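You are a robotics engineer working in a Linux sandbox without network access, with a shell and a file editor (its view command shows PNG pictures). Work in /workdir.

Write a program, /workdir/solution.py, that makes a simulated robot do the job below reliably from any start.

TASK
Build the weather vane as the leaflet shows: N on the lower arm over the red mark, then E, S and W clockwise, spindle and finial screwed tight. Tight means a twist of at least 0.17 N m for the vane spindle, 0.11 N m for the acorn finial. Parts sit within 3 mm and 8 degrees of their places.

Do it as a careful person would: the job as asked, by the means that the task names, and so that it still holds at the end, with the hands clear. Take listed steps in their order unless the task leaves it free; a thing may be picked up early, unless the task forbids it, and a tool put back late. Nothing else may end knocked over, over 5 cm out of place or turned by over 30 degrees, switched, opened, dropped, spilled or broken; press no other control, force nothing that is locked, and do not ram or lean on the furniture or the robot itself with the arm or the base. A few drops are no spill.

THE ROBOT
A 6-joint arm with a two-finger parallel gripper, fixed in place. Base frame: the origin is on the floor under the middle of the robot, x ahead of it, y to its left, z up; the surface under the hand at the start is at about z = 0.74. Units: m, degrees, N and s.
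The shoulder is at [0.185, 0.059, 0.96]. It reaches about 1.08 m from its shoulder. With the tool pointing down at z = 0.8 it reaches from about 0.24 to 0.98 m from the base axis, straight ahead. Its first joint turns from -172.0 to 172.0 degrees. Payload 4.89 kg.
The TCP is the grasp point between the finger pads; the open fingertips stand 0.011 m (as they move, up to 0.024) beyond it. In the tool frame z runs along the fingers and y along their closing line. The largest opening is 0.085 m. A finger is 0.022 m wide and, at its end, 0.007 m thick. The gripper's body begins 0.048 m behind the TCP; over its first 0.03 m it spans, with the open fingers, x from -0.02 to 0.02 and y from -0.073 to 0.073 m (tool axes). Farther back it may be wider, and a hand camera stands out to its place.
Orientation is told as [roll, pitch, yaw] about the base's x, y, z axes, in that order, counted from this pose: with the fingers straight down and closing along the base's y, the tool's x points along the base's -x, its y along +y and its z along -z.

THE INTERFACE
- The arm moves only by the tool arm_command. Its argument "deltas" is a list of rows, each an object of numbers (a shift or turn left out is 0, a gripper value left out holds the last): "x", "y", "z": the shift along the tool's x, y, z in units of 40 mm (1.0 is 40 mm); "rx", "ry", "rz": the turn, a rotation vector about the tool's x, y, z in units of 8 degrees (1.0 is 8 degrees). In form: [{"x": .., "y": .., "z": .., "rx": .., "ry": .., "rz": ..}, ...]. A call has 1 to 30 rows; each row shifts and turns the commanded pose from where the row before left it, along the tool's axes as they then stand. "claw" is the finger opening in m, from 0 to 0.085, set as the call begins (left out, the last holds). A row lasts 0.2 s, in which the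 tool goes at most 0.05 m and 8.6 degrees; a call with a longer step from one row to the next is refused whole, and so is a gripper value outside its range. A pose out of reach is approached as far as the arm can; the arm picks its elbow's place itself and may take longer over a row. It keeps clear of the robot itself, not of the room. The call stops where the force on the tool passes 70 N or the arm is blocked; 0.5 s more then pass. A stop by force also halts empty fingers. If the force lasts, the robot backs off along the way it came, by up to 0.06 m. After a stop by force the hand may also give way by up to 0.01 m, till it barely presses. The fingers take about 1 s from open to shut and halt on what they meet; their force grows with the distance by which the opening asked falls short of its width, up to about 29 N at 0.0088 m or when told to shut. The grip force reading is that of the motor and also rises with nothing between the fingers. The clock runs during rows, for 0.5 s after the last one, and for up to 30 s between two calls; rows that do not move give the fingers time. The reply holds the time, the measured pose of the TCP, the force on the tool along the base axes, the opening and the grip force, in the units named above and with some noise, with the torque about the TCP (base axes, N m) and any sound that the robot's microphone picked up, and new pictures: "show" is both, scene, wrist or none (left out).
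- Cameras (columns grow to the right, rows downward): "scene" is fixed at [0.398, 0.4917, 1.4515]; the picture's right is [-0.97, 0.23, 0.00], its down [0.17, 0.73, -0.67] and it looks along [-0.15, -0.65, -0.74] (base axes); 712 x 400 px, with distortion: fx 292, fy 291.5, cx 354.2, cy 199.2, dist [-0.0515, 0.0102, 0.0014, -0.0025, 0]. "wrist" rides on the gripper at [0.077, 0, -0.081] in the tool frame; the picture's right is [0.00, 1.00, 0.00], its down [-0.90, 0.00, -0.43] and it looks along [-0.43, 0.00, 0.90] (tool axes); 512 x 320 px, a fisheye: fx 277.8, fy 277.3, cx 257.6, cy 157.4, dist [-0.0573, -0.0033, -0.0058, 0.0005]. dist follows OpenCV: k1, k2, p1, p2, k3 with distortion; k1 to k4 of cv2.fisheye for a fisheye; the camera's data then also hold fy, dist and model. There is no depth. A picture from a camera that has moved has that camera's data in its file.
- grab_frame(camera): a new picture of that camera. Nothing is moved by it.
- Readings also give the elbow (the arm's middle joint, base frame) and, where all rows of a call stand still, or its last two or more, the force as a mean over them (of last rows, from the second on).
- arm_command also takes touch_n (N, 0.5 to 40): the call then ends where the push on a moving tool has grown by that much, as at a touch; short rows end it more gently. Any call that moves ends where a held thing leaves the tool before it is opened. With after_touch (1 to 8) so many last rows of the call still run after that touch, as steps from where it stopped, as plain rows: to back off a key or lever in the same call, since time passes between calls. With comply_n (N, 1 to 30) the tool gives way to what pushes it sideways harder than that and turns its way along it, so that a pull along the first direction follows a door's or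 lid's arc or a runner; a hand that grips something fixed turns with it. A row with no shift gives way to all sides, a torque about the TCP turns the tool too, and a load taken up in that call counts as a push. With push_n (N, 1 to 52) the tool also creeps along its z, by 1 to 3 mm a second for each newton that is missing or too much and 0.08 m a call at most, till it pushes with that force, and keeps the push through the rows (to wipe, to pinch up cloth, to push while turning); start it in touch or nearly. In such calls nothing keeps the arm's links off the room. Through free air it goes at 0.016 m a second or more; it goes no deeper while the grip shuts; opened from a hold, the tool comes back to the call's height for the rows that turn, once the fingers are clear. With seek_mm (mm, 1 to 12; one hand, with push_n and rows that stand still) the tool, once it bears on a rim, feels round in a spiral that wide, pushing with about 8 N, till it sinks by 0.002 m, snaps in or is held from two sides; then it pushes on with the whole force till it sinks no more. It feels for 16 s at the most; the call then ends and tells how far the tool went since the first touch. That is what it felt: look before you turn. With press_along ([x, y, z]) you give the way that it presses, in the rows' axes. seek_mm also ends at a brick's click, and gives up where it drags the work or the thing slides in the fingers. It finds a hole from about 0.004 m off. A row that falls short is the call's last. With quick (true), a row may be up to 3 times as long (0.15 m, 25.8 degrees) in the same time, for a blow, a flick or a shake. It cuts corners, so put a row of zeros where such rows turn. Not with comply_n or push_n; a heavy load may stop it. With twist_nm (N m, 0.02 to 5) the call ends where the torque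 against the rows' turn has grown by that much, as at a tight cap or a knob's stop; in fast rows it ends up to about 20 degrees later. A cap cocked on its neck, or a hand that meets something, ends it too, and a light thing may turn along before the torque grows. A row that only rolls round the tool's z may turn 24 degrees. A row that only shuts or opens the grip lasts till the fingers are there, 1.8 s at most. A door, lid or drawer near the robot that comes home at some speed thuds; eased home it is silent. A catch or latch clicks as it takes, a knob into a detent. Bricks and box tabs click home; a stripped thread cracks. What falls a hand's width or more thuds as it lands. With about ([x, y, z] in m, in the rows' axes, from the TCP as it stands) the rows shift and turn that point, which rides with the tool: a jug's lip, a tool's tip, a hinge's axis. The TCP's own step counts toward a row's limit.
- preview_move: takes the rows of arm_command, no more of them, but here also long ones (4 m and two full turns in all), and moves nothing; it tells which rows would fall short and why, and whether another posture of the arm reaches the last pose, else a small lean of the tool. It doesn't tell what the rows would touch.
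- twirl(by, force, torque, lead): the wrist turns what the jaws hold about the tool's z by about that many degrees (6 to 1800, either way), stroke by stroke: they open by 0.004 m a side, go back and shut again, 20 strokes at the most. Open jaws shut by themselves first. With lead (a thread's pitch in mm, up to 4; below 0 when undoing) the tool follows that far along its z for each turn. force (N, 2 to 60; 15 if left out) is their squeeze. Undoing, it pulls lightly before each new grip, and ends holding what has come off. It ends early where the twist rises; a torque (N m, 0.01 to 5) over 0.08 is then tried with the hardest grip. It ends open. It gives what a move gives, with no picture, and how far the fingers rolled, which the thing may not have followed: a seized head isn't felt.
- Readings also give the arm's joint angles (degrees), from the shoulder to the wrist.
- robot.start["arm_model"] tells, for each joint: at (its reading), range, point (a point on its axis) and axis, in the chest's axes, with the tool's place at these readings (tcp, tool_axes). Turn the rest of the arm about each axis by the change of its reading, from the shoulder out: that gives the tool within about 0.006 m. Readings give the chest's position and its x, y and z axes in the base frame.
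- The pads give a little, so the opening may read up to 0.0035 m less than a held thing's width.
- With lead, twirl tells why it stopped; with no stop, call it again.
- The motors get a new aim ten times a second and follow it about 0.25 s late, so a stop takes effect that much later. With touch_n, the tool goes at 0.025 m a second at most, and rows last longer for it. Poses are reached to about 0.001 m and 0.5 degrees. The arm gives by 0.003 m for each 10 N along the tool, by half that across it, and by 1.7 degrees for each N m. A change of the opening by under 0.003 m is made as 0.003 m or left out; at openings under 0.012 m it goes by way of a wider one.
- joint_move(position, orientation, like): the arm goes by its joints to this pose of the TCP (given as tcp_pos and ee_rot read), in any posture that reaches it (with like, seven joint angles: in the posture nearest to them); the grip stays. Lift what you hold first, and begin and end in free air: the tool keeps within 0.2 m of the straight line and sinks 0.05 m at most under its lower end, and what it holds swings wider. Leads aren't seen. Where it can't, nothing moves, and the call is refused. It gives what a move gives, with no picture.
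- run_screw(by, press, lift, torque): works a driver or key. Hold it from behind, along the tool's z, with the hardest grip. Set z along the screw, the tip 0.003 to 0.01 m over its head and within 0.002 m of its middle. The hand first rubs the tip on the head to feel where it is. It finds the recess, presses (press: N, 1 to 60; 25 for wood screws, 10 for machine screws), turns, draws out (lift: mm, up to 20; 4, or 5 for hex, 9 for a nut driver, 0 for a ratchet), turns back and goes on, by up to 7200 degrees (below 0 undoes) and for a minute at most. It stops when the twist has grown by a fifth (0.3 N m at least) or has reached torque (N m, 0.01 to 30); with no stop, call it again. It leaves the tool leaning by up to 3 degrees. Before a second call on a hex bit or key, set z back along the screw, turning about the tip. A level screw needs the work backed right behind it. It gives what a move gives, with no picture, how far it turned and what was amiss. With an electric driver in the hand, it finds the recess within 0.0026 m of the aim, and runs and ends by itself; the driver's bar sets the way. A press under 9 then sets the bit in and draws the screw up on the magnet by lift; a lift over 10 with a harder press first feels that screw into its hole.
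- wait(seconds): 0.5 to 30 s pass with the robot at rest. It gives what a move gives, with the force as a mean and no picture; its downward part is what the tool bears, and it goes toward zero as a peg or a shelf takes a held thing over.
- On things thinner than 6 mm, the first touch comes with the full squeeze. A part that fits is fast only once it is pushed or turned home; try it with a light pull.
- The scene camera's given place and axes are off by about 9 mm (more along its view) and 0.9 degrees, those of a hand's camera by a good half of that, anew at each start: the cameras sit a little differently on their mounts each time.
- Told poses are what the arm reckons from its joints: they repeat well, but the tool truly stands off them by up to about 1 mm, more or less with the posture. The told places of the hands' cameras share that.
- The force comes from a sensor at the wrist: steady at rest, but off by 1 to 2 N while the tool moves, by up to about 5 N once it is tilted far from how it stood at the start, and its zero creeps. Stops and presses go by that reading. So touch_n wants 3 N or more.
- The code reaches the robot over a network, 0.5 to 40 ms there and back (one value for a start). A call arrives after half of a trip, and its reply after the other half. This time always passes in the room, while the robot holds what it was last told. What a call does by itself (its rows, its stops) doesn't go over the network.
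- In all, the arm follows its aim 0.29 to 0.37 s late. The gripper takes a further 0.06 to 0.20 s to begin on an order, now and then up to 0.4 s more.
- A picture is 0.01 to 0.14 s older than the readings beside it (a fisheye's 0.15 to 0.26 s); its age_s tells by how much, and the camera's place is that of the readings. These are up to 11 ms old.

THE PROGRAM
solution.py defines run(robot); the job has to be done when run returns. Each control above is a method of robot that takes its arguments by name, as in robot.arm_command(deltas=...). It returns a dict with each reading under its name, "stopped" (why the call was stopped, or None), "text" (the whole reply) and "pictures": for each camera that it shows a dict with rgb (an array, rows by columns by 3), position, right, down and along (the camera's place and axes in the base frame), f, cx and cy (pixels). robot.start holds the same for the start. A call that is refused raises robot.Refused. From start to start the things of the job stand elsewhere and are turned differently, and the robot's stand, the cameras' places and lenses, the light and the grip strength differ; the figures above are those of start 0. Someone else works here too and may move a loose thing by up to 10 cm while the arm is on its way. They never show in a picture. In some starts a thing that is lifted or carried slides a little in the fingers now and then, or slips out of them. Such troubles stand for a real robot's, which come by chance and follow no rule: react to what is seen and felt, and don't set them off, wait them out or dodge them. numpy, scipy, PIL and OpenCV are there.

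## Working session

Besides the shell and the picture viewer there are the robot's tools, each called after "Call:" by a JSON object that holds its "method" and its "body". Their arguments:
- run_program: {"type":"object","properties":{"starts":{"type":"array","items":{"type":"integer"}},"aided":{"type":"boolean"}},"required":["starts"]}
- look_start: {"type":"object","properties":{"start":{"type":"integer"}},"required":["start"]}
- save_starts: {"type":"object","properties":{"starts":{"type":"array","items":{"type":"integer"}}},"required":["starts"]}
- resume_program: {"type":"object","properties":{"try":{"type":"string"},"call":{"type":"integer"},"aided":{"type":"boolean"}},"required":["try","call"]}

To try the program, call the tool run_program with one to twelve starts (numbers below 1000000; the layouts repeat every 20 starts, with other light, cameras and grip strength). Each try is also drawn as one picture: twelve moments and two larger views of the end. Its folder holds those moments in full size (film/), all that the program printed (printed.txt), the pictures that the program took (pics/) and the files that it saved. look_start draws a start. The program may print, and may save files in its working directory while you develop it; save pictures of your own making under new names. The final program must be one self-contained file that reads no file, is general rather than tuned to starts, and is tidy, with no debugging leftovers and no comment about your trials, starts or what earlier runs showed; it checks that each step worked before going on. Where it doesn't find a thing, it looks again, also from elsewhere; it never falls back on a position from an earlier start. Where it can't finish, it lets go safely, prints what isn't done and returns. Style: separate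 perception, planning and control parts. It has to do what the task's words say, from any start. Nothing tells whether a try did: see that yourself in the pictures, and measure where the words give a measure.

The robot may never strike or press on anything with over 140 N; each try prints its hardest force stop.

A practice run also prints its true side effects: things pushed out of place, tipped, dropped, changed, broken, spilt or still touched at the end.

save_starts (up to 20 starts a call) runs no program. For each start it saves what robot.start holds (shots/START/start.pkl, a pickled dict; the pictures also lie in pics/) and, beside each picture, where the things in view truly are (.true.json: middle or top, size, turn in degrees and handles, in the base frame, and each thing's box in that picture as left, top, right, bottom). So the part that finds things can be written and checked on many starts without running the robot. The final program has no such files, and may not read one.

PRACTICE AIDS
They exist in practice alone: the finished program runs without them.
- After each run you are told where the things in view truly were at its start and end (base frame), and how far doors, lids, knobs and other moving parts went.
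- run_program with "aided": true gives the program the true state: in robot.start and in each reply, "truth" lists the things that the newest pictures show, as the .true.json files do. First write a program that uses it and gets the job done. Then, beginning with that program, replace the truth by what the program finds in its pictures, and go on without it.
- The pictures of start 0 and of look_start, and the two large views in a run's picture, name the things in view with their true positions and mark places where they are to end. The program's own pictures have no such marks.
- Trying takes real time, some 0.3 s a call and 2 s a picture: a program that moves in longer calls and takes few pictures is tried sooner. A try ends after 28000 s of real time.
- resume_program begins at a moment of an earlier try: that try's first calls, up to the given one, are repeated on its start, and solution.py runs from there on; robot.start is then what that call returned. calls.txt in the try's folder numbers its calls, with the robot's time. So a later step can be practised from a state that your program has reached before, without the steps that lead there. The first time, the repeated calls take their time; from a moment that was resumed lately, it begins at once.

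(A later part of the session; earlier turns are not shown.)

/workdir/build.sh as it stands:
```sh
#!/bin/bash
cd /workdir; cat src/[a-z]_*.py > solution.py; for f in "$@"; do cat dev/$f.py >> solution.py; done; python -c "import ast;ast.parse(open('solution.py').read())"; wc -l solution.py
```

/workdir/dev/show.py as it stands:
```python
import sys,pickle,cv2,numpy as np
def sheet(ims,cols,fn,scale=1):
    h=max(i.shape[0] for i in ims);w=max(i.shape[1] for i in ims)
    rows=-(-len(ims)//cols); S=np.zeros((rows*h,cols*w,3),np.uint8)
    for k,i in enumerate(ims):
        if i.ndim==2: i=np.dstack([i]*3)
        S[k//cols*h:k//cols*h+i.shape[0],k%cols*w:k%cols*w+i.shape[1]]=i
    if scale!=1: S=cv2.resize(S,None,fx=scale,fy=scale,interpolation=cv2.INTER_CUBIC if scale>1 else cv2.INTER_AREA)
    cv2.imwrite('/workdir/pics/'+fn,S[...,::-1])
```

```bash
cd /workdir; cat src/i_scout.py src/j_job.py; cat dev/hooks.py dev/ed.py dev/dv.py
```

```text
class Scout:
    """Takes the hand about the table and keeps the knowledge of the bench up to date."""
    SWEEP_Z = 1.11
    FOOT_VIEWS = ((0.33, 0, -25, (0, 8)), (0.3, 80, -10, (15, 10)), (0.3, 140, -25, (-25, 8)), (0.3, -70, -15, (-20, 10)),
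                  (0.3, -150, -25, (25, 8)), (0.29, -100, 10, (0, 12)), (0.3, 0, 10, (10, 10)))

    def __init__(self, hand, planner, bench):
        self.hand, self.planner, self.bench, self.arm = hand, planner, bench, planner.arm
        self.mount_error, self.wood = np.zeros(6), None

    def space(self):
        return Space(self.arm, self.bench.things())

    def azimuth(self, point):
        return bearing(point - self.arm.shoulder)

    def go(self, tool, opening=None):
        """Travels to a pose, clear of all that is known; empty fingers go to the opening on the way."""
        hand, options = self.hand, {} if opening is None else {"claw": float(opening)}
        way = self.planner.way(hand.pose, tool, self.space(), max(hand.opening, opening or 0.0), hand.load)
        try:
            hand.follow(way, **options)
        except OutOfReach:
            self.planner.failed.append(tool)
            raise

    def snap(self):
        picture = self.hand.picture()
        picture.mount(self.mount_error, 10)
        picture.develop(self.wood)
        return picture

    def look(self, target, views):
        """Pictures of a point, from views given as distance, yaw against the way out from the robot, and tilt."""
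        pictures = []
        for distance, yaw, tilt, *aim in views:
            opening = self.hand.opening if self.hand.load else MAX_OPENING
            tool = self.planner.view(target, distance, self.azimuth(target) + yaw, tilt, self.space(), opening, *aim)
            if tool:
                self.go(tool, None if self.hand.load else opening)
                pictures.append(self.snap())
        return pictures

    def sweep(self, radius):
        """Pictures from high up, all round the arm's reach."""
        hand, pictures = self.hand, []
        hand.follow([self.arm.drawn_in(hand.pose.raised(max(0.0, self.SWEEP_Z - hand.pose.p[2])))])
        for azimuth in sorted((-85, -62, -39, -16, 7), reverse=self.azimuth(hand.pose.p) > -39):
            place = self.arm.shoulder * (1, 1, 0) + heading(azimuth) * radius + UP * self.SWEEP_Z
            hand.follow(self.arm.glide(hand.pose, Pose(place, hand_rotation(azimuth, -12))))
            pictures.append(hand.picture())
            pictures[-1].mount(self.mount_error, 18)
        return pictures

    def get_bearings(self):
        """Finds the table, the leaflet and the foot, and calibrates the camera on the foot."""
        bench, start, pictures = self.bench, self.hand.pose.p, []
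        for radius in (0.68, 0.5, 0.78):
            pictures += self.sweep(radius)
            self.wood = wood_colour(pictures)
            if self.read_table(pictures, start) and bench.find_foot(pictures):
                break
        else:
            raise Trouble("the foot was not found")
        close = []
        for _ in range(3):
            close += self.look(bench.foot.p + UP * 0.012, self.FOOT_VIEWS)
            self.mount_error, foot, misfit = calibrate(bench.foot, close)
            if misfit < 0.5:
                bench.foot = foot
                break
            close, self.mount_error = [], np.zeros(6)
            self.relocate_foot()
        else:
            raise Trouble("the camera could not be calibrated")
        for picture in pictures:
            picture.mount(self.mount_error, 10)
        self.read_table(pictures + close, start)
        self.survey(pictures + close)

    def read_table(self, pictures, start):
        for picture in pictures:
            picture.develop(self.wood)
        self.bench.table = find_table(pictures, start)
        if self.bench.table is not None:
            self.bench.fixed = Sighting(pictures, self.bench.table, []).search([LEAFLET], self.bench.table)
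        return self.bench.table is not None

    def relocate_foot(self):
        """Looks for the foot after it has gone from its place."""
        pictures = self.look(self.bench.foot.p, ((0.42, 0, -15), (0.42, 70, -5), (0.42, -70, -5)))
        if not (self.bench.find_foot(pictures) and self.bench.track_foot(pictures)):
            raise Trouble("the foot was lost from sight")

    def survey(self, pictures=(), distance=0.35, yaw=0.0):
        """Looks over all of the table that is in reach, and finds every loose thing anew."""
        bench, pictures = self.bench, list(pictures)
        boards = [thing.cloud[:, :2] for thing in bench.fixed if thing.kind is LEAFLET]
        for row, radius in enumerate(np.arange(0.4, 1.0, distance / 2)):
            for azimuth in np.arange(-105, 40, np.degrees(0.62 * distance / radius))[::1 if row % 2 else -1]:
                target = np.append((self.arm.shoulder + heading(azimuth) * radius)[:2], TABLE_Z)
                if inside(bench.table, target, -0.01) and not any(inside(board, target, 0.0) for board in boards):
                    pictures += self.look(target, [(distance, yaw, -15, (0, 5))])
        if not bench.track_foot(pictures[-16:]):
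            self.relocate_foot()
        bench.update(pictures, bench.table, bench.loose + [t for t in bench.fixed if t.kind in FIXTURES])
        self.read_letters()

    def read_letters(self):
        """Tells the letters apart by looking along the rack at their faces."""
        bench = self.bench
        racks = [thing for thing in bench.fixed if thing.kind is RACK]
        if racks and any(step.kind in LETTERS and step not in bench.built for step in STEPS):
            rack = racks[0]
            pictures = [picture for x in (-0.09, 0.0, 0.09)
                        for picture in self.look(rack.pose((x, 0, 0.045)), [self.face_on(rack)])]
            near = [t for t in bench.loose if t.kind in LETTERS and np.linalg.norm(t.middle - rack.middle) < 0.15]
            bench.update(pictures, patch(rack.middle, 0.15), near)

    def face_on(self, thing):
        across = wrap(2 * (thing.pose.yaw + 90 - self.azimuth(thing.middle))) / 2
        return 0.23, across, 25

    def examine(self, thing):
        """Looks closely at a loose part; gives it as it is found there, or None."""
        distance = max(0.22, 1.9 * thing.kind.radius)
        views = [(distance, -50, 5), (distance, 50, 5)]
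        if thing.kind in LETTERS and thing.pose.lean < 20:
            views = [(0.22, self.face_on(thing)[1] + side, 22) for side in (-25, 25)]
        self.bench.update(self.look(thing.middle, views), patch(thing.middle, 0.12 + thing.kind.radius), [thing])
        return min((t for t in self.bench.loose if t.kind is thing.kind and np.linalg.norm(t.middle - thing.middle) < 0.03),
                   key=lambda t: np.linalg.norm(t.middle - thing.middle), default=None)

    def look_around(self, point):
        """Searches the neighbourhood of a point for whatever is missing."""
        target = np.append(point[:2], TABLE_Z)
        self.bench.update(self.look(target, ((0.36, -60, -5), (0.36, 0, -15), (0.36, 60, -5))), patch(target, 0.3))

    def inspect(self, step):
        """Looks at a part on the vane from two sides."""
        target = step.thing(self.bench.foot).middle
        distance = max(0.24, 2.2 * step.kind.radius)
        side = wrap(2 * (self.bench.foot.yaw + step.yaw + 90 - self.azimuth(target))) / 2
        yaws = (-75, 75) if step.kind.round else (side - 25, side + 25)
        pictures = self.look(target, [(distance, yaw, 20) for yaw in yaws])
        if not self.bench.track_foot(pictures):
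            self.relocate_foot()
        return self.bench.seen_on_vane(step, pictures)


def patch(point, half):
    return [point[:2] - half, point[:2] + half]


# ======================================================================================================================
# The job
# ======================================================================================================================

class Builder:
    """Builds the vane step by step, checks each step and tries again where one went wrong."""
    ATTEMPTS = 9

    def __init__(self, robot):
        self.hand, self.bench = Hand(robot), Bench()
        self.planner = Planner(Kinematics(robot.start))
        self.scout = Scout(self.hand, self.planner, self.bench)

    def build(self):
        self.scout.get_bearings()
        for step in STEPS:
            for attempt in range(self.ATTEMPTS):
                try:
                    self.complete(step, attempt)
                    break
                except Trouble as trouble:
                    print(f"{step.kind.name}: {trouble}")
                    self.recover()
            else:
                raise Trouble(f"the {step.kind.name} could not be fitted")

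    def complete(self, step, attempt):
        if step.kind is ARM:
            self.clear_the_way(step)
        thing, move = self.prepare(step)
        self.pick(thing, move.grasp)
        self.insert(step, move)
        if step.tight:
            self.screw(step)
        self.let_go(move.grasp.opening)
        self.bench.built.append(step)
        self.verify(step)

    # Finding a part and making it ready.

    def find(self, kind):
        """The part of a kind that lies nearest to the foot, freshly examined."""
        bench, scout = self.bench, self.scout
        surveys = iter(((0.35, 0), (0.26, 50), (0.26, -50)))
        for _ in range(10):
            candidates = [thing for thing in bench.loose if thing.kind is kind]
            if candidates:
                guess = min(candidates, key=lambda thing: np.linalg.norm(thing.middle - bench.foot.p))
                thing = scout.examine(guess)
                if thing:
                    return thing
                if kind in bench.missing():
                    scout.look_around(guess.middle)
            else:
                survey = next(surveys, None)
                if survey is None:
                    break
                scout.survey((), *survey)
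        raise Trouble("it was not found")

    def move_to_vane(self, thing, step, space):
        slide = 0.0 if step.tight or step.kind in LETTERS else max(0.0, (step.entry - step.seat - 20) * MM)
        return self.planner.move(thing, step.goals(self.bench.foot), space, slide, 1.0 if step.tight else 35.0)

    def prepare(self, step):
        """Finds the part and a move that takes it to the vane; stands it up or frees it first if need be."""
        for _ in range(5):
            thing = self.find(step.kind)
            move = self.move_to_vane(thing, step, self.scout.space()) if thing.pose.lean < 35 else None
            if move:
                return thing, move
            self.set_aside(thing)
        raise Trouble("no way to take it was found")

    def set_aside(self, thing, depth=0):
        """Puts a part on open table, upright if it can stand; what is in the way of that is set aside instead."""
        bench, planner, space = self.bench, self.planner, self.scout.space()
        for rest in dict.fromkeys((0, thing.rest)):
            move = planner.move(thing, planner.free_spots(thing, rest, space, bench.table, bench.foot), space)
            if move:
                self.pick(thing, move.grasp)
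                self.put_down(move)
                return
        for blocker in planner.blockers(thing, space, bench.loose)[:1] * (depth < 2):
            blocker = self.scout.examine(blocker)
            if blocker:
                self.set_aside(blocker, depth + 1)
            return
        raise Trouble(f"the {thing.kind.name} cannot be reached")

    def clear_the_way(self, step):
        """Sets aside the later parts that the vane's arms would keep the hand from."""
        bench = self.bench
        for later in STEPS[STEPS.index(step) + 1:]:
            space = Space(self.planner.arm, bench.vane(STEPS[:STEPS.index(later)]))
            for thing in [t for t in bench.loose if t.kind is later.kind and t.kind is not ARM]:
                if np.linalg.norm(thing.middle - bench.foot.p) < 0.2 + thing.kind.radius \
                        and not self.planner.easy_to_take(thing, space):
                    thing = self.scout.examine(thing)
                    if thing:
                        self.set_aside(thing)

    # Handling.

    def pick(self, thing, grasp):
        """Takes a part after a last look from just above it, and lifts it clear."""
        hand, bench = self.hand, self.bench
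        self.scout.go(self.planner.arm.drawn_in(grasp.hover), grasp.opening)
        shift = bench.last_look(thing, self.scout.snap())
        if shift is None:
            raise Trouble(f"the {thing.kind.name} is no longer where it was")
        tool = shift * grasp.tool
        hand.follow([tool.shifted(0.4 * (grasp.hover.p - grasp.tool.p))], 0.015, touch_n=6)
        if not hand.feel(tool, 5) and hand.pose.gap(tool)[0] > 2 * MM:
            self.planner.failed.append(grasp.tool)
            raise Trouble("the fingers met something on their way down")
        hand.settle(tool)
        try:
            hand.shut(grasp.width, grasp.load)
        except Trouble:
            self.planner.failed.append(grasp.tool)
            raise
        bench.loose.remove(thing)
        space = self.scout.space()
        lift = next((h for h in np.arange(0.02, 0.14, 0.01) if space.distance(hand.carried.cloud + UP * h) > 0.01), 0.03)
        hand.follow([self.planner.arm.drawn_in(hand.pose.raised(lift))], 6 * MM)

    def put_down(self, move):
        hand, tool = self.hand, move.grasp.tool_for(move.goal)
        self.scout.go(tool.raised(0.03))
        hand.feel(tool.raised(-4 * MM), 3.5)
        self.bench.loose.append(Thing(move.grasp.load.kind, move.goal))
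        self.let_go(move.grasp.opening)

    def let_go(self, opening):
        hand = self.hand
        hand.open(opening)
        away = hand.pose.shifted(-0.02 * hand.pose.R[:, 2])
        hand.follow([away, self.planner.arm.drawn_in(away.raised(0.03))], 0.012)
        space = self.scout.space()
        rise = next((h for h in np.arange(0, 0.12, 0.02) if space.room(hand.pose.raised(h), MAX_OPENING) > 0.02), 0.0)
        if rise:
            hand.follow([self.planner.arm.drawn_in(hand.pose.raised(rise))], 0.02)

    def insert(self, step, move):
        """Brings the held part over its post or socket and lowers it, feeling for the hole where it does not drop in."""
        hand, bench = self.hand, self.bench
        on_foot = bench.foot.inverse() * move.grasp.tool_for(move.goal)
        depth = (step.entry - step.seat) * MM
        for _ in range(3):
            seated = self.line_up(on_foot, depth + 0.025)
            hand.follow([seated.raised(depth + 5 * MM)], 0.01, touch_n=4)
            hand.settle(seated.raised(depth + 5 * MM))
            end = depth - 4 * MM if step.tight else move.short - 1.5 * MM
            for seeks_left in (2, 1, 0):
                hand.feel(hand.pose.raised(seated.p[2] + end - hand.pose.p[2]), 4)
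                height = hand.pose.p[2] - seated.p[2]
                if height < (depth if step.tight else move.short + 3.5 * MM):
                    return
                if seeks_left:
                    hand.seek(6, 4)
            hand.follow([hand.pose.raised(depth + 0.02 - height)], 0.01)
        raise Trouble("it would not go home")

    def line_up(self, on_foot, height):
        """Hovers over the seat until a picture shows the foot where it is reckoned; gives the hand's seated pose."""
        for _ in range(4):
            foot = self.bench.foot
            self.scout.go((foot * on_foot).raised(height))
            if not self.bench.track_foot([self.scout.snap()]):
                self.scout.relocate_foot()
            elif self.bench.foot.gap(foot)[0] < 3 * MM:
                return self.bench.foot * on_foot
        raise Trouble("the foot could not be made out")

    def screw(self, step):
        """Runs a screw part down until the twist rises, and then tightens it."""
        hand = self.hand
        for _ in range(6):
            if hand.twirl(900, step.tight * 1.4, 1.25) < 880:
                break
        else:
            raise Trouble("its thread did not take")
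        if step.kind is SPINDLE:
            self.let_go(0.02)
            self.tighten(step)

    def tighten(self, step):
        """Turns a screw part by its thickest girth until the twist is well above what is asked."""
        hand, bench = self.hand, self.bench
        thing, axis = step.thing(bench.foot), bench.foot.p
        space = Space(self.planner.arm, bench.things())
        grasp = self.planner.wrench(thing, space)
        self.scout.go(grasp.tool.shifted(-0.07 * grasp.tool.R[:, 2]), grasp.opening)
        hand.feel(grasp.tool, 5)
        hand.settle(grasp.tool)
        zero = hand.twist(axis)
        hand.shut(grasp.width)
        for _ in range(15):
            hand.follow([hand.pose.turned(UP * -4, axis)])
            if hand.twist(axis) - zero > 1.7 * step.tight:
                break
        hand.open(grasp.opening)
        hand.follow([hand.pose.shifted(-0.07 * hand.pose.R[:, 2])], 0.012)

    def verify(self, step):
        self.scout.inspect(step)

    def recover(self):
        """Gets the hand empty and clear, and looks at what lies around it."""
        hand = self.hand
        point = hand.pose.p
        if hand.load:
            thing, space = hand.carried, self.scout.space()
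            grasp = Grasp(hand.pose, hand.load, hand.opening, hand.opening + 0.018, 0.0)
            for goal in self.planner.free_spots(thing, thing.rest, space, self.bench.table, self.bench.foot):
                if list(self.planner.release(grasp, goal, space, 0.0, 60.0)):
                    return self.put_down(Move(grasp, goal))
        self.let_go(min(hand.opening + 0.01, MAX_OPENING))
        self.scout.look_around(point)

    def park(self):
        hand = self.hand
        hand.follow([self.planner.arm.drawn_in(hand.pose.raised(max(0.0, Scout.SWEEP_Z - hand.pose.p[2])))])


def run(robot):
    builder = Builder(robot)
    try:
        builder.build()
        print("The weather vane is built.")
    except Trouble as trouble:
        left = [step.kind.name for step in STEPS if step not in builder.bench.built]
        print(f"Not finished: {trouble}. Still to fit: {', '.join(left) or 'nothing'}.")
    builder.park()


# ---- development only ----
import pickle, time, sys, traceback, builtins
NAMES={'vane foot':FOOT,'iron skirt':SKIRT,'large copper ball':LARGE_BALL,'wide brass collar':COLLAR,'compass arm':ARM,'iron washer':WASHER,'small copper ball':SMALL_BALL,'small brass ring':RING,'vane arrow':ARROW,'east letter':EAST,'north letter':NORTH,'west letter':WEST,'south letter':SOUTH,'vane spindle':SPINDLE,'acorn finial':FINIAL}
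DEV=dict(calls=[],events=[],n=0,truth=[],depth=0,t0=time.time())
LOGF=open('log.txt','w')
def L(*a):
    c=DEV['calls'][-1]['r']['clock'] if DEV['calls'] else 0
    LOGF.write(f"{DEV['n']:4d} {c:6.0f} "+'  '*DEV['depth']+' '.join(map(str,a))+'\n'); LOGF.flush()
SAID=[]
def print(*a):
    L('PRINT',*a); SAID.append(f"[{DEV['n']}] "+' '.join(map(str,a)))
class Rec:
    def __init__(s,r): s.r=r; s.start=r.start; s.Refused=r.Refused
    def __getattr__(s,name):
        def f(**k):
            o=getattr(s.r,name)(**k); DEV['n']+=1
            r={a:b for a,b in o.items() if a not in('pictures','text','chest axes','chest position')}
            r['pictures']={c:{a:b for a,b in p.items() if a!='rgb'} for c,p in o.get('pictures',{}).items()}
            DEV['calls'].append(dict(name=name,k={a:(b if a!='deltas' else len(b)) for a,b in k.items()},r=r))
            if o.get('truth'): DEV['truth']=o['truth']
            ex=[l for l in o['text'].split('\n') if not l.startswith(('clock','tcp_pos','ee_rot','contact_force','mean force','ft_torque','width','grasp_force','joint','elbow','chest'))and l.strip()]
            if (ex and 'show' not in k) or 'push_n' in k or k.get('claw')==0: L('.',name,{a:b for a,b in k.items() if a not in('deltas','press_along')},o['tcp_pos'],'w',o['width'],'F',o['contact_force'],' | '.join(ex)[:200])
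            return o
        return f
def short(x):
    if isinstance(x,Thing):
        s=f"{x.kind.name}@{np.round((x.middle-(0,0,TABLE_Z))*1000).astype(int).tolist()}y{x.pose.yaw:.0f}l{x.pose.lean:.0f}"
        c=[u for u in DEV['truth'] if NAMES.get(u['name']) is x.kind]
        if c:
            u=min(c,key=lambda u:np.linalg.norm(u['centre']-x.middle)); s+=f"<err{np.round((x.middle-u['centre'])*1000,1).tolist()} y{u['yaw']:.0f} l{u['tilt']}>"
        return s
    if isinstance(x,Pose): return f"P{np.round(x.p*1000,1).tolist()}y{x.yaw:.1f}l{x.lean:.0f}"
    if isinstance(x,Step): return x.kind.name
    if isinstance(x,Kind): return x.name
    if isinstance(x,Grasp): return f"G({short(x.tool)} w{x.width*1000:.0f}/{x.opening*1000:.0f} c{x.cost:.1f})"
    if isinstance(x,Move): return f"M({short(x.grasp)} -> {short(x.goal)} s{x.short*1000:.0f})"
    if isinstance(x,Picture): return f"pic{x.n}"
    if isinstance(x,Verdict): return f"V(v{x.in_view:.2f} c{x.contrast:.2f} s{x.support:.2f})"
    if isinstance(x,(list,tuple)): return '['+' '.join(map(short,x))+']'
    if isinstance(x,np.ndarray): return str(np.round(x,3).tolist()) if x.size<8 else '..'
    if isinstance(x,float): return f'{x:.4g}'
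    if isinstance(x,(Space,Bench)): return ''
    return str(x)
def plain(t): return None if t is None else (t.kind.name,t.pose.p,t.pose.R)
def state(b): return dict(table=b.table,foot=None if b.foot is None else (b.foot.p,b.foot.R),fixed=[plain(t) for t in b.fixed],loose=[plain(t) for t in b.loose],built=[STEPS.index(s) for s in b.built],facing=b.facing)
def trace(cls,name,enter=False,keep=False,after=None):
    f=getattr(cls,name)
    def g(self,*a,**k):
        t=time.time()
        if keep:
            DEV['events'].append(dict(name=name,n=DEV['n'],state=state(DEV['b'].bench),args=[[p.n for p in x] if isinstance(x,list) and x and isinstance(x[0],Picture) else x.n if isinstance(x,Picture) else plain(x) if isinstance(x,Thing) else STEPS.index(x) if isinstance(x,Step) else [plain(y) if isinstance(y,Thing) else y for y in x] if isinstance(x,list) else None if isinstance(x,(Space,Grasp,Move,Kind,Pose)) else x for x in a]))
        if enter: L(name,*map(short,a)); DEV['depth']+=1
        try: r=f(self,*a,**k)
        finally:
            if enter: DEV['depth']-=1
        if not enter: L(name,*[short(x)[:150] for x in a],'=>',short(r),after(self) if after else '',f'({time.time()-t:.1f}s)')
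        return r
    setattr(cls,name,g)
_pic=Hand.picture
PICS={}
def _picture(self):
    p=_pic(self); p.n=DEV['n']; PICS[p.n]=dict(tool=(p.tool.p,p.tool.R),opening=p.opening,load=plain(p.load)); return p
Hand.picture=_picture
for n in ('complete','set_aside','pick','insert','put_down','screw','tighten','recover','clear_the_way','verify'): trace(Builder,n,True,n in('complete','set_aside'))
for n in ('survey','look_around','relocate_foot','read_letters'): trace(Scout,n,True)
for n in ('examine',): trace(Scout,n)
for n in ('move_to_vane',): trace(Builder,n)
for n in ('feel','twirl','twist'): trace(Hand,n,after=lambda h:short(h.pose)+str(h.reply['contact_force']))
for n in ('track_foot','find_foot'): trace(Bench,n,keep=True,after=lambda b:short(b.vane()[:1]))
for n in ('last_look','seen_on_vane'): trace(Bench,n,keep=True)
trace(Bench,'update',keep=True,after=lambda b:'missing '+short(b.missing()))
_search=Sighting.search
def _s(self,kinds,*a):
    r=_search(self,kinds,*a)
    for t in r: L('  found',short(t))
    return r
Sighting.search=_s
_cal=calibrate
def calibrate(*a):
    r=_cal(*a); L('calibrate',short(r)); return r
_init=Builder.__init__
def _i(self,r): _init(self,r); DEV['b']=self
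Builder.__init__=_i
_run=run
def run(robot):
    try: _run(Rec(robot))
    except Exception: L(traceback.format_exc()); builtins.print(traceback.format_exc()[-600:])
    b=DEV['b']
    pickle.dump(dict(calls=DEV['calls'],events=DEV['events'],pics=PICS,mount=b.scout.mount_error,wood=b.scout.wood,end=state(b.bench),start={k:v for k,v in robot.start.items() if k!='pictures'}),open('log.pkl','wb'))
    builtins.print(f"built {len(b.bench.built)} calls {DEV['n']} pics {len(PICS)} {time.time()-DEV['t0']:.0f}s; "+' / '.join(SAID)[:500])
def sub(f,a,b,n=1):
    p='/workdir/src/'+f; s=open(p).read(); assert s.count(a)>=1,(f,a); assert n==0 or s.count(a)==n,(f,a,s.count(a)); open(p,'w').write(s.replace(a,b))
def between(f,a,b,new):
    p='/workdir/src/'+f; s=open(p).read(); i=s.index(a); j=s.index(b,i+1) if b else len(s); open(p,'w').write(s[:i]+new+s[j:])
import sys,pickle,glob,time,os
sys.path.insert(0,'/workdir/dev')
from show import sheet
for f in sorted(glob.glob('/workdir/src/[a-z]_*.py')): exec(compile(open(f).read(),f,'exec'))
np.set_printoptions(precision=2,suppress=True,linewidth=170)
def pose_of(o): return Pose(o['tcp_pos'],Rotation.from_euler('xyz',o['ee_rot'],degrees=True).as_matrix()@FINGERS_DOWN)
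def pics_of(L,err=np.zeros(6),margin=18,wood=None):
    P=[Picture(l['pic'],pose_of(l['o']),l['o']['width']) for l in L]
    for p in P: p.mount(err,margin)
    if wood is None: wood=wood_colour(P[5:10] if len(P)>10 else P)
    for p in P: p.develop(wood)
    return P
def overlay(p,things,k=2,gam=0.7,mask=True):
    im=cv2.resize(np.uint8(255*(p.rgb/255)**gam),None,fx=k,fy=k,interpolation=cv2.INTER_CUBIC)
    if mask:
        c,_=cv2.findContours(cv2.resize(np.uint8(p.free),None,fx=k,fy=k,interpolation=cv2.INTER_NEAREST),cv2.RETR_LIST,cv2.CHAIN_APPROX_NONE); cv2.drawContours(im,c,-1,(255,0,255),1)
    for t in things:
        if not p.faces(t): continue
        for _,uv in contours(p.camera,t.kind.pieces,t.pose):
            cv2.polylines(im,[np.int32(((uv+0.5)*k-0.5)*16)],False,(0,255,255),1,cv2.LINE_AA,4)
    return im

def grid(im,m,step=0.01):
    im=np.ascontiguousarray(np.uint8(np.clip(im,0,255)))
    k=int(round(step/m.cell))
    im[::k,::k]=(0,255,255); im[1::k*5,::k*5]=(255,0,0);im[::k*5,1::k*5]=(255,0,0)
    return im
NAMES={'vane foot':FOOT,'iron skirt':SKIRT,'large copper ball':LARGE_BALL,'wide brass collar':COLLAR,'compass arm':ARM,'iron washer':WASHER,'small copper ball':SMALL_BALL,'small brass ring':RING,'vane arrow':ARROW,'east letter':EAST,'north letter':NORTH,'west letter':WEST,'south letter':SOUTH,'vane spindle':SPINDLE,'acorn finial':FINIAL}
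PARTS=[SKIRT,LARGE_BALL,COLLAR,ARM,ARM,WASHER,SPINDLE,*LETTERS,SMALL_BALL,RING,ARROW,RING,FINIAL]
def compare(found,truth):
    out=[]
    for t in found:
        c=[u for u in truth if NAMES.get(u['name']) is t.kind]
        if not c: out.append(f"{t.kind.name[-6:]}:?f{getattr(t,'fill',0):.2f}"); continue
        u=min(c,key=lambda u:np.linalg.norm(u['centre']-t.middle)); e=(t.middle-u['centre'])*1000
        y=wrap(t.pose.yaw-u['yaw']); y=0 if t.kind.round and t.pose.lean<20 else (wrap(2*y)/2 if t.kind in(ARM,WEST) else y)
        bad=np.abs(e).max()>3 or abs(y)>4 or abs(t.pose.lean-u['tilt'])>4
        out.append((f"**{t.kind.name}:{e.round(0)} y{y:.0f} l{t.pose.lean:.0f}/{u['tilt']}" if bad else f"{t.kind.name[-6:]}:{np.abs(e).max():.1f}")+f" f{getattr(t,'fill',0):.2f}")
    return ' | '.join(out)
KINDS={k.name:k for k in PARTS+[FOOT,LEAFLET,*FIXTURES]}
def unplain(t): return None if t is None else Thing(KINDS[t[0]],Pose(t[1],t[2]))
class Run:
    def __init__(s,name):
        s.dir=glob.glob(f'/workdir/runs/{name}*')[0] if not os.path.isdir(f'/workdir/runs/{name}') else f'/workdir/runs/{name}'
        s.d=pickle.load(open(s.dir+'/log.pkl','rb')); s.cache={}
        s.files=dict(zip(sorted(s.d['pics']),sorted(glob.glob(s.dir+'/pics/*_wrist.png'),key=lambda f:int(os.path.basename(f).split('_')[0]))[-len(s.d['pics']):]))
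    def pic(s,n):
        if n not in s.cache:
            m=s.d['pics'][n]; data=dict(s.d['calls'][n-1]['r']['pictures']['wrist']); data['rgb']=cv2.imread(s.files[n])[...,::-1]
            p=Picture(data,Pose(*m['tool']),m['opening'],unplain(m['load'])); p.mount(s.d['mount'],10); p.develop(s.d['wood']); p.n=n; s.cache[n]=p
        return s.cache[n]
    def bench(s,st):
        b=Bench(); b.table=st['table']; b.foot=None if st['foot'] is None else Pose(*st['foot']); b.fixed=[unplain(t) for t in st['fixed']]; b.loose=[unplain(t) for t in st['loose']]; b.built=[STEPS[i] for i in st['built']]; b.facing=st['facing']; return b
    def events(s,name): return [e for e in s.d['events'] if e['name']==name]
    def truth(s,n=None):
        T={}
        for c in s.d['calls'][:n]:
            for t in c['r'].get('truth') or []: T[(t['name'],tuple(np.round(t['centre'],2)))]=t
        return list(T.values())
    def update(s,e):
        b=s.bench(e['state']); P=[s.pic(n) for n in e['args'][0]]
        D=[t for t in b.loose+b.fixed if len(e['args'])>2 and any(t.kind.name==u[0] and np.allclose(t.pose.p,u[1]) for u in e['args'][2])]
        b.update(P,e['args'][1],D); return b,P
def crop(a,uv,r=40,k=3):
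    a=np.pad(a,((r,r),(r,r))+((0,0),)*(a.ndim-2)); u,v=np.int32(np.clip(uv,0,(511,319))); return np.uint8(np.clip(cv2.resize(a[v:v+2*r,u:u+2*r],None,fx=k,fy=k,interpolation=cv2.INTER_CUBIC),0,255))
def zoom(p,c,things=(),r=40,k=4,tones=True):
    uv=p.camera.project(np.array(c)); im=overlay(p,things,k=k); u,v=np.int32(np.clip(uv,0,(511,319)))
    im=np.pad(im,((r*k,r*k),(r*k,r*k),(0,0)))[v*k:(v+2*r)*k,u*k:(u+2*r)*k]
    return [im]+[crop(np.dstack([p.tones['brass']+p.tones['copper']*.5,p.tones['pale'],p.tones['iron']])*255,uv,r,k)]*tones
```

```bash
cd /workdir; ./build.sh hooks
```

```text
1780 solution.py
```

Call:
{"method": "run_program", "body": {"starts": [2,3,4,5], "aided": true}}

```text
start 2: the program ran to its end; ended at 1511 s after 558 calls; force stops 0; side effects: none; picture: runs/017_start2/film.png
truly, at the start (base frame, m): vane foot middle [0.614, -0.424, 0.803], turned 56.0 degrees; iron skirt middle [0.501, -0.356, 0.751], turned 155.0 degrees; large copper ball middle [0.425, -0.437, 0.761], turned 104.0 degrees; wide brass collar middle [0.305, -0.401, 0.748], turned 39.0 degrees; compass arm middle [0.55, -0.13, 0.755], turned 41.0 degrees; compass arm middle [0.818, -0.249, 0.762], turned -162.0 degrees; iron washer middle [0.226, -0.582, 0.744], turned 107.0 degrees; small copper ball middle [0.41, -0.319, 0.754], turned -148.0 degrees; small brass ring middle [0.514, -0.743, 0.744], turned -22.0 degrees; vane arrow middle [0.596, -0.741, 0.768], turned -38.0 degrees; small brass ring middle [0.504, -0.185, 0.744], turned -35.0 degrees; east letter middle [0.686, -0.099, 0.78], turned -137.0 degrees; north letter middle [0.634, -0.147, 0.78], turned -137.0 degrees; west letter middle [0.583, -0.195, 0.78], turned -137.0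 degrees; south letter middle [0.532, -0.243, 0.78], turned -137.0 degrees; vane spindle middle [0.334, -0.695, 0.794], turned -158.0 degrees
truly, at the end (base frame, m): vane foot middle [0.614, -0.424, 0.803], turned 56.0 degrees; iron skirt middle [0.614, -0.424, 0.763], turned 166.0 degrees; large copper ball middle [0.614, -0.424, 0.795], turned 115.0 degrees; compass arm middle [0.614, -0.424, 0.85], turned -36.0 degrees; compass arm middle [0.614, -0.423, 0.842], turned 55.0 degrees; iron washer middle [0.615, -0.424, 0.852], turned 148.0 degrees; small copper ball middle [0.614, -0.424, 0.9], turned 151.0 degrees; small brass ring middle [0.614, -0.423, 0.95], turned -58.0 degrees; vane arrow middle [0.626, -0.406, 0.95], turned 55.0 degrees; east letter middle [0.699, -0.486, 0.876], turned 146.0 degrees; north letter middle [0.674, -0.338, 0.868], turned 56.0 degrees; west letter middle [0.529, -0.362, 0.876], turned 146.0 degrees; south letter middle [0.554, -0.509, 0.868], turned 56.0 degrees; vane spindle middle [0.614, -0.424, 0.909], turned -150.0 degrees; acorn finial middle [0.614, -0.424, 0.975], turned 26.0 degrees; vane leaflet middle [0.853, -0.515, 0.873], turned -137.0 degrees
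built 16 calls 558 pics 139 1511s; [404] small copper ball: the small copper ball is no longer where it was / [557] The weather vane is built.

start 3: the program ran to its end; ended at 408 s after 181 calls; force stops 0; side effects: none; picture: runs/017_start3/film.png
truly, at the start (base frame, m): vane foot middle [0.666, -0.38, 0.803], turned -46.0 degrees; iron skirt middle [0.517, -0.23, 0.751], turned -21.0 degrees; large copper ball middle [0.351, -0.54, 0.761], turned 103.0 degrees; wide brass collar middle [0.244, -0.649, 0.748], turned 169.0 degrees; compass arm middle [0.811, -0.144, 0.75], turned 21.0 degrees; compass arm middle [0.887, -0.239, 0.76], turned 60.0 degrees; iron washer middle [0.442, -0.422, 0.744], turned 50.0 degrees; small copper ball middle [0.444, -0.339, 0.754], turned -49.0 degrees; small brass ring middle [0.473, -0.287, 0.744], turned -54.0 degrees; vane arrow middle [0.466, -0.688, 0.768], turned -51.0 degrees; small brass ring middle [0.619, -0.514, 0.744], turned -110.0 degrees; east letter middle [0.765, -0.03, 0.78], turned -148.0 degrees; north letter middle [0.706, -0.067, 0.78], turned -148.0 degrees; west letter middle [0.647, -0.104, 0.78], turned -148.0 degrees; south letter middle [0.587, -0.142, 0.78], turned -148.0 degrees; vane spindle middle [0.33, -0.672, 0.794], turned -133.0 degrees
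truly, at the end (base frame, m): vane foot middle [0.666, -0.38, 0.803], turned -46.0 degrees; iron skirt middle [0.517, -0.23, 0.751], turned -21.0 degrees; large copper ball middle [0.351, -0.54, 0.761], turned 103.0 degrees; wide brass collar middle [0.244, -0.649, 0.748], turned 169.0 degrees; compass arm middle [0.811, -0.144, 0.75], turned 21.0 degrees; compass arm middle [0.887, -0.239, 0.76], turned 60.0 degrees; iron washer middle [0.442, -0.422, 0.744], turned 50.0 degrees; small copper ball middle [0.444, -0.339, 0.754], turned -49.0 degrees; small brass ring middle [0.473, -0.287, 0.744], turned -54.0 degrees; vane arrow middle [0.466, -0.688, 0.768], turned -51.0 degrees; small brass ring middle [0.619, -0.514, 0.744], turned -110.0 degrees; east letter middle [0.765, -0.03, 0.78], turned -148.0 degrees; north letter middle [0.706, -0.067, 0.78], turned -148.0 degrees; west letter middle [0.647, -0.104, 0.78], turned -148.0 degrees; south letter middle [0.587, -0.142, 0.78], turned -148.0 degrees; vane spindle middle [0.33, -0.672, 0.794], turned -133.0 degrees
built 0 calls 181 pics 80 363s; [76] iron skirt: the iron skirt cannot be reached / [88] iron skirt: the iron skirt cannot be reached / [100] iron skirt: the iron skirt cannot be reached / [112] iron skirt: the iron skirt cannot be reached / [124] iron skirt: the iron skirt cannot be reached / [136] iron skirt: the iron skirt cannot be reached / [148] iron skirt: the iron skirt cannot be reached / [160] iron skirt: the iron skirt cannot be reached / [172] iron skirt: the iron skirt cannot be reached / [180] Not finished: the i

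start 4: the program ran to its end; ended at 4332 s after 2236 calls; force stops 0; side effects: none; picture: runs/017_start4/film.png
truly, at the start (base frame, m): vane foot middle [0.452, -0.38, 0.803], turned 143.0 degrees; iron skirt middle [0.415, -0.23, 0.751], turned -148.0 degrees; large copper ball middle [0.31, -0.434, 0.761], turned -63.0 degrees; wide brass collar middle [0.22, -0.439, 0.748], turned -163.0 degrees; compass arm middle [0.764, -0.064, 0.75], turned -129.0 degrees; compass arm middle [0.867, -0.214, 0.757], turned -21.0 degrees; iron washer middle [0.621, -0.36, 0.744], turned -65.0 degrees; small copper ball middle [0.279, -0.329, 0.754], turned 133.0 degrees; small brass ring middle [0.147, -0.654, 0.744], turned 139.0 degrees; vane arrow middle [0.499, -0.541, 0.769], turned 40.0 degrees; small brass ring middle [0.382, -0.288, 0.744], turned -60.0 degrees; east letter middle [0.651, -0.01, 0.78], turned -135.0 degrees; north letter middle [0.602, -0.059, 0.78], turned -135.0 degrees; west letter middle [0.552, -0.108, 0.78], turned -135.0 degrees; south letter middle [0.503, -0.158, 0.78], turned -135.0 degrees; vane spindle middle [0.217, -0.614, 0.794], turned -155.0 degrees
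truly, at the end (base frame, m): vane foot middle [0.452, -0.38, 0.803], turned 143.0 degrees; iron skirt middle [0.452, -0.379, 0.763], turned -148.0 degrees; large copper ball middle [0.452, -0.379, 0.795], turned -39.0 degrees; wide brass collar middle [0.452, -0.38, 0.824], turned -123.0 degrees; compass arm middle [0.728, -0.035, 0.751], turned -129.0 degrees; compass arm middle [0.452, -0.38, 0.842], turned -37.0 degrees; iron washer middle [0.621, -0.36, 0.744], turned -65.0 degrees; small copper ball middle [0.279, -0.329, 0.754], turned 133.0 degrees; vane arrow middle [0.499, -0.541, 0.769], turned 40.0 degrees; east letter middle [0.651, -0.01, 0.78], turned -135.0 degrees; north letter middle [0.602, -0.059, 0.78], turned -135.0 degrees; west letter middle [0.552, -0.108, 0.78], turned -135.0 degrees; south letter middle [0.503, -0.158, 0.78], turned -135.0 degrees; vane spindle middle [0.217, -0.614, 0.794], turned -155.0 degrees; acorn finial middle [0.227, -0.536, 0.752], turned -172.0 degrees; vane leaflet middle [0.763, -0.542, 0.873], turned -124.0 degrees
built 4 calls 2236 pics 1060 4414s; [168] compass arm: the compass arm left the fingers / [186] compass arm: the fingers shut to 8 mm, not to 22 mm / [207] compass arm: the fingers shut to 8 mm, not to 22 mm / [227] compass arm: the fingers shut to 8 mm, not to 22 mm / [244] compass arm: the fingers shut to 8 mm, not to 22 mm / [513] compass arm: it was not found / [734] compass arm: it was not found / [944] compass arm: it was not found / [1165] compass arm: it was not found / [1376] compass arm: it was not found / [1597] compass

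start 5: the program ran to its end; ended at 3217 s after 1567 calls; force stops 0; side effects: wv north on the floor; picture: runs/017_start5/film.png
truly, at the start (base frame, m): vane foot middle [0.652, -0.353, 0.803], turned -137.0 degrees; iron skirt middle [0.473, -0.387, 0.751], turned 23.0 degrees; large copper ball middle [0.422, -0.467, 0.761], turned -59.0 degrees; wide brass collar middle [0.533, -0.574, 0.748], turned -122.0 degrees; compass arm middle [0.854, -0.259, 0.762], turned -134.0 degrees; compass arm middle [0.868, -0.36, 0.762], turned -153.0 degrees; iron washer middle [0.389, -0.787, 0.744], turned -35.0 degrees; small copper ball middle [0.313, -0.494, 0.754], turned -110.0 degrees; small brass ring middle [0.713, -0.44, 0.744], turned 153.0 degrees; vane arrow middle [0.604, -0.529, 0.768], turned -33.0 degrees; small brass ring middle [0.395, -0.665, 0.744], turned 62.0 degrees; east letter middle [0.875, -0.011, 0.78], turned -116.0 degrees; north letter middle [0.845, -0.074, 0.78], turned -116.0 degrees; west letter middle [0.814, -0.137, 0.78], turned -116.0 degrees; south letter middle [0.784, -0.2, 0.78], turned -116.0 degrees; vane spindle middle [0.486, -0.679, 0.794], turned -108.0 degrees
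truly, at the end (base frame, m): vane foot middle [0.656, -0.349, 0.803], turned -137.0 degrees; iron skirt middle [0.657, -0.349, 0.763], turned 31.0 degrees; large copper ball middle [0.656, -0.35, 0.795], turned -51.0 degrees; compass arm middle [0.656, -0.349, 0.85], turned 132.0 degrees; compass arm middle [0.656, -0.349, 0.842], turned -138.0 degrees; iron washer middle [0.657, -0.348, 0.852], turned -13.0 degrees; small copper ball middle [0.313, -0.494, 0.754], turned -110.0 degrees; small brass ring middle [0.516, -0.575, 0.744], turned 108.0 degrees; vane arrow middle [0.604, -0.529, 0.768], turned -33.0 degrees; small brass ring middle [0.395, -0.665, 0.744], turned 62.0 degrees; east letter middle [0.875, -0.011, 0.78], turned -116.0 degrees; west letter middle [0.814, -0.137, 0.78], turned -116.0 degrees; south letter middle [0.734, -0.279, 0.868], turned -136.0 degrees; vane spindle middle [0.656, -0.349, 0.909], turned -105.0 degrees; acorn finial middle [0.443, -0.556, 0.752], turned -99.0 degrees
built 8 calls 1567 pics 660 3308s; [391] letter N: it would not go home / [543] letter N: it was not found / [688] letter N: it was not found / [833] letter N: it was not found / [978] letter N: it was not found / [1123] letter N: it was not found / [1268] letter N: it was not found / [1413] letter N: it was not found / [1558] letter N: it was not found / [1566] Not finished: the letter N could not be fitted. Still to fit: letter N, letter W, letter E, small copper ball, small brass ring, vane arrow, small brass ring, acorn finia
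```

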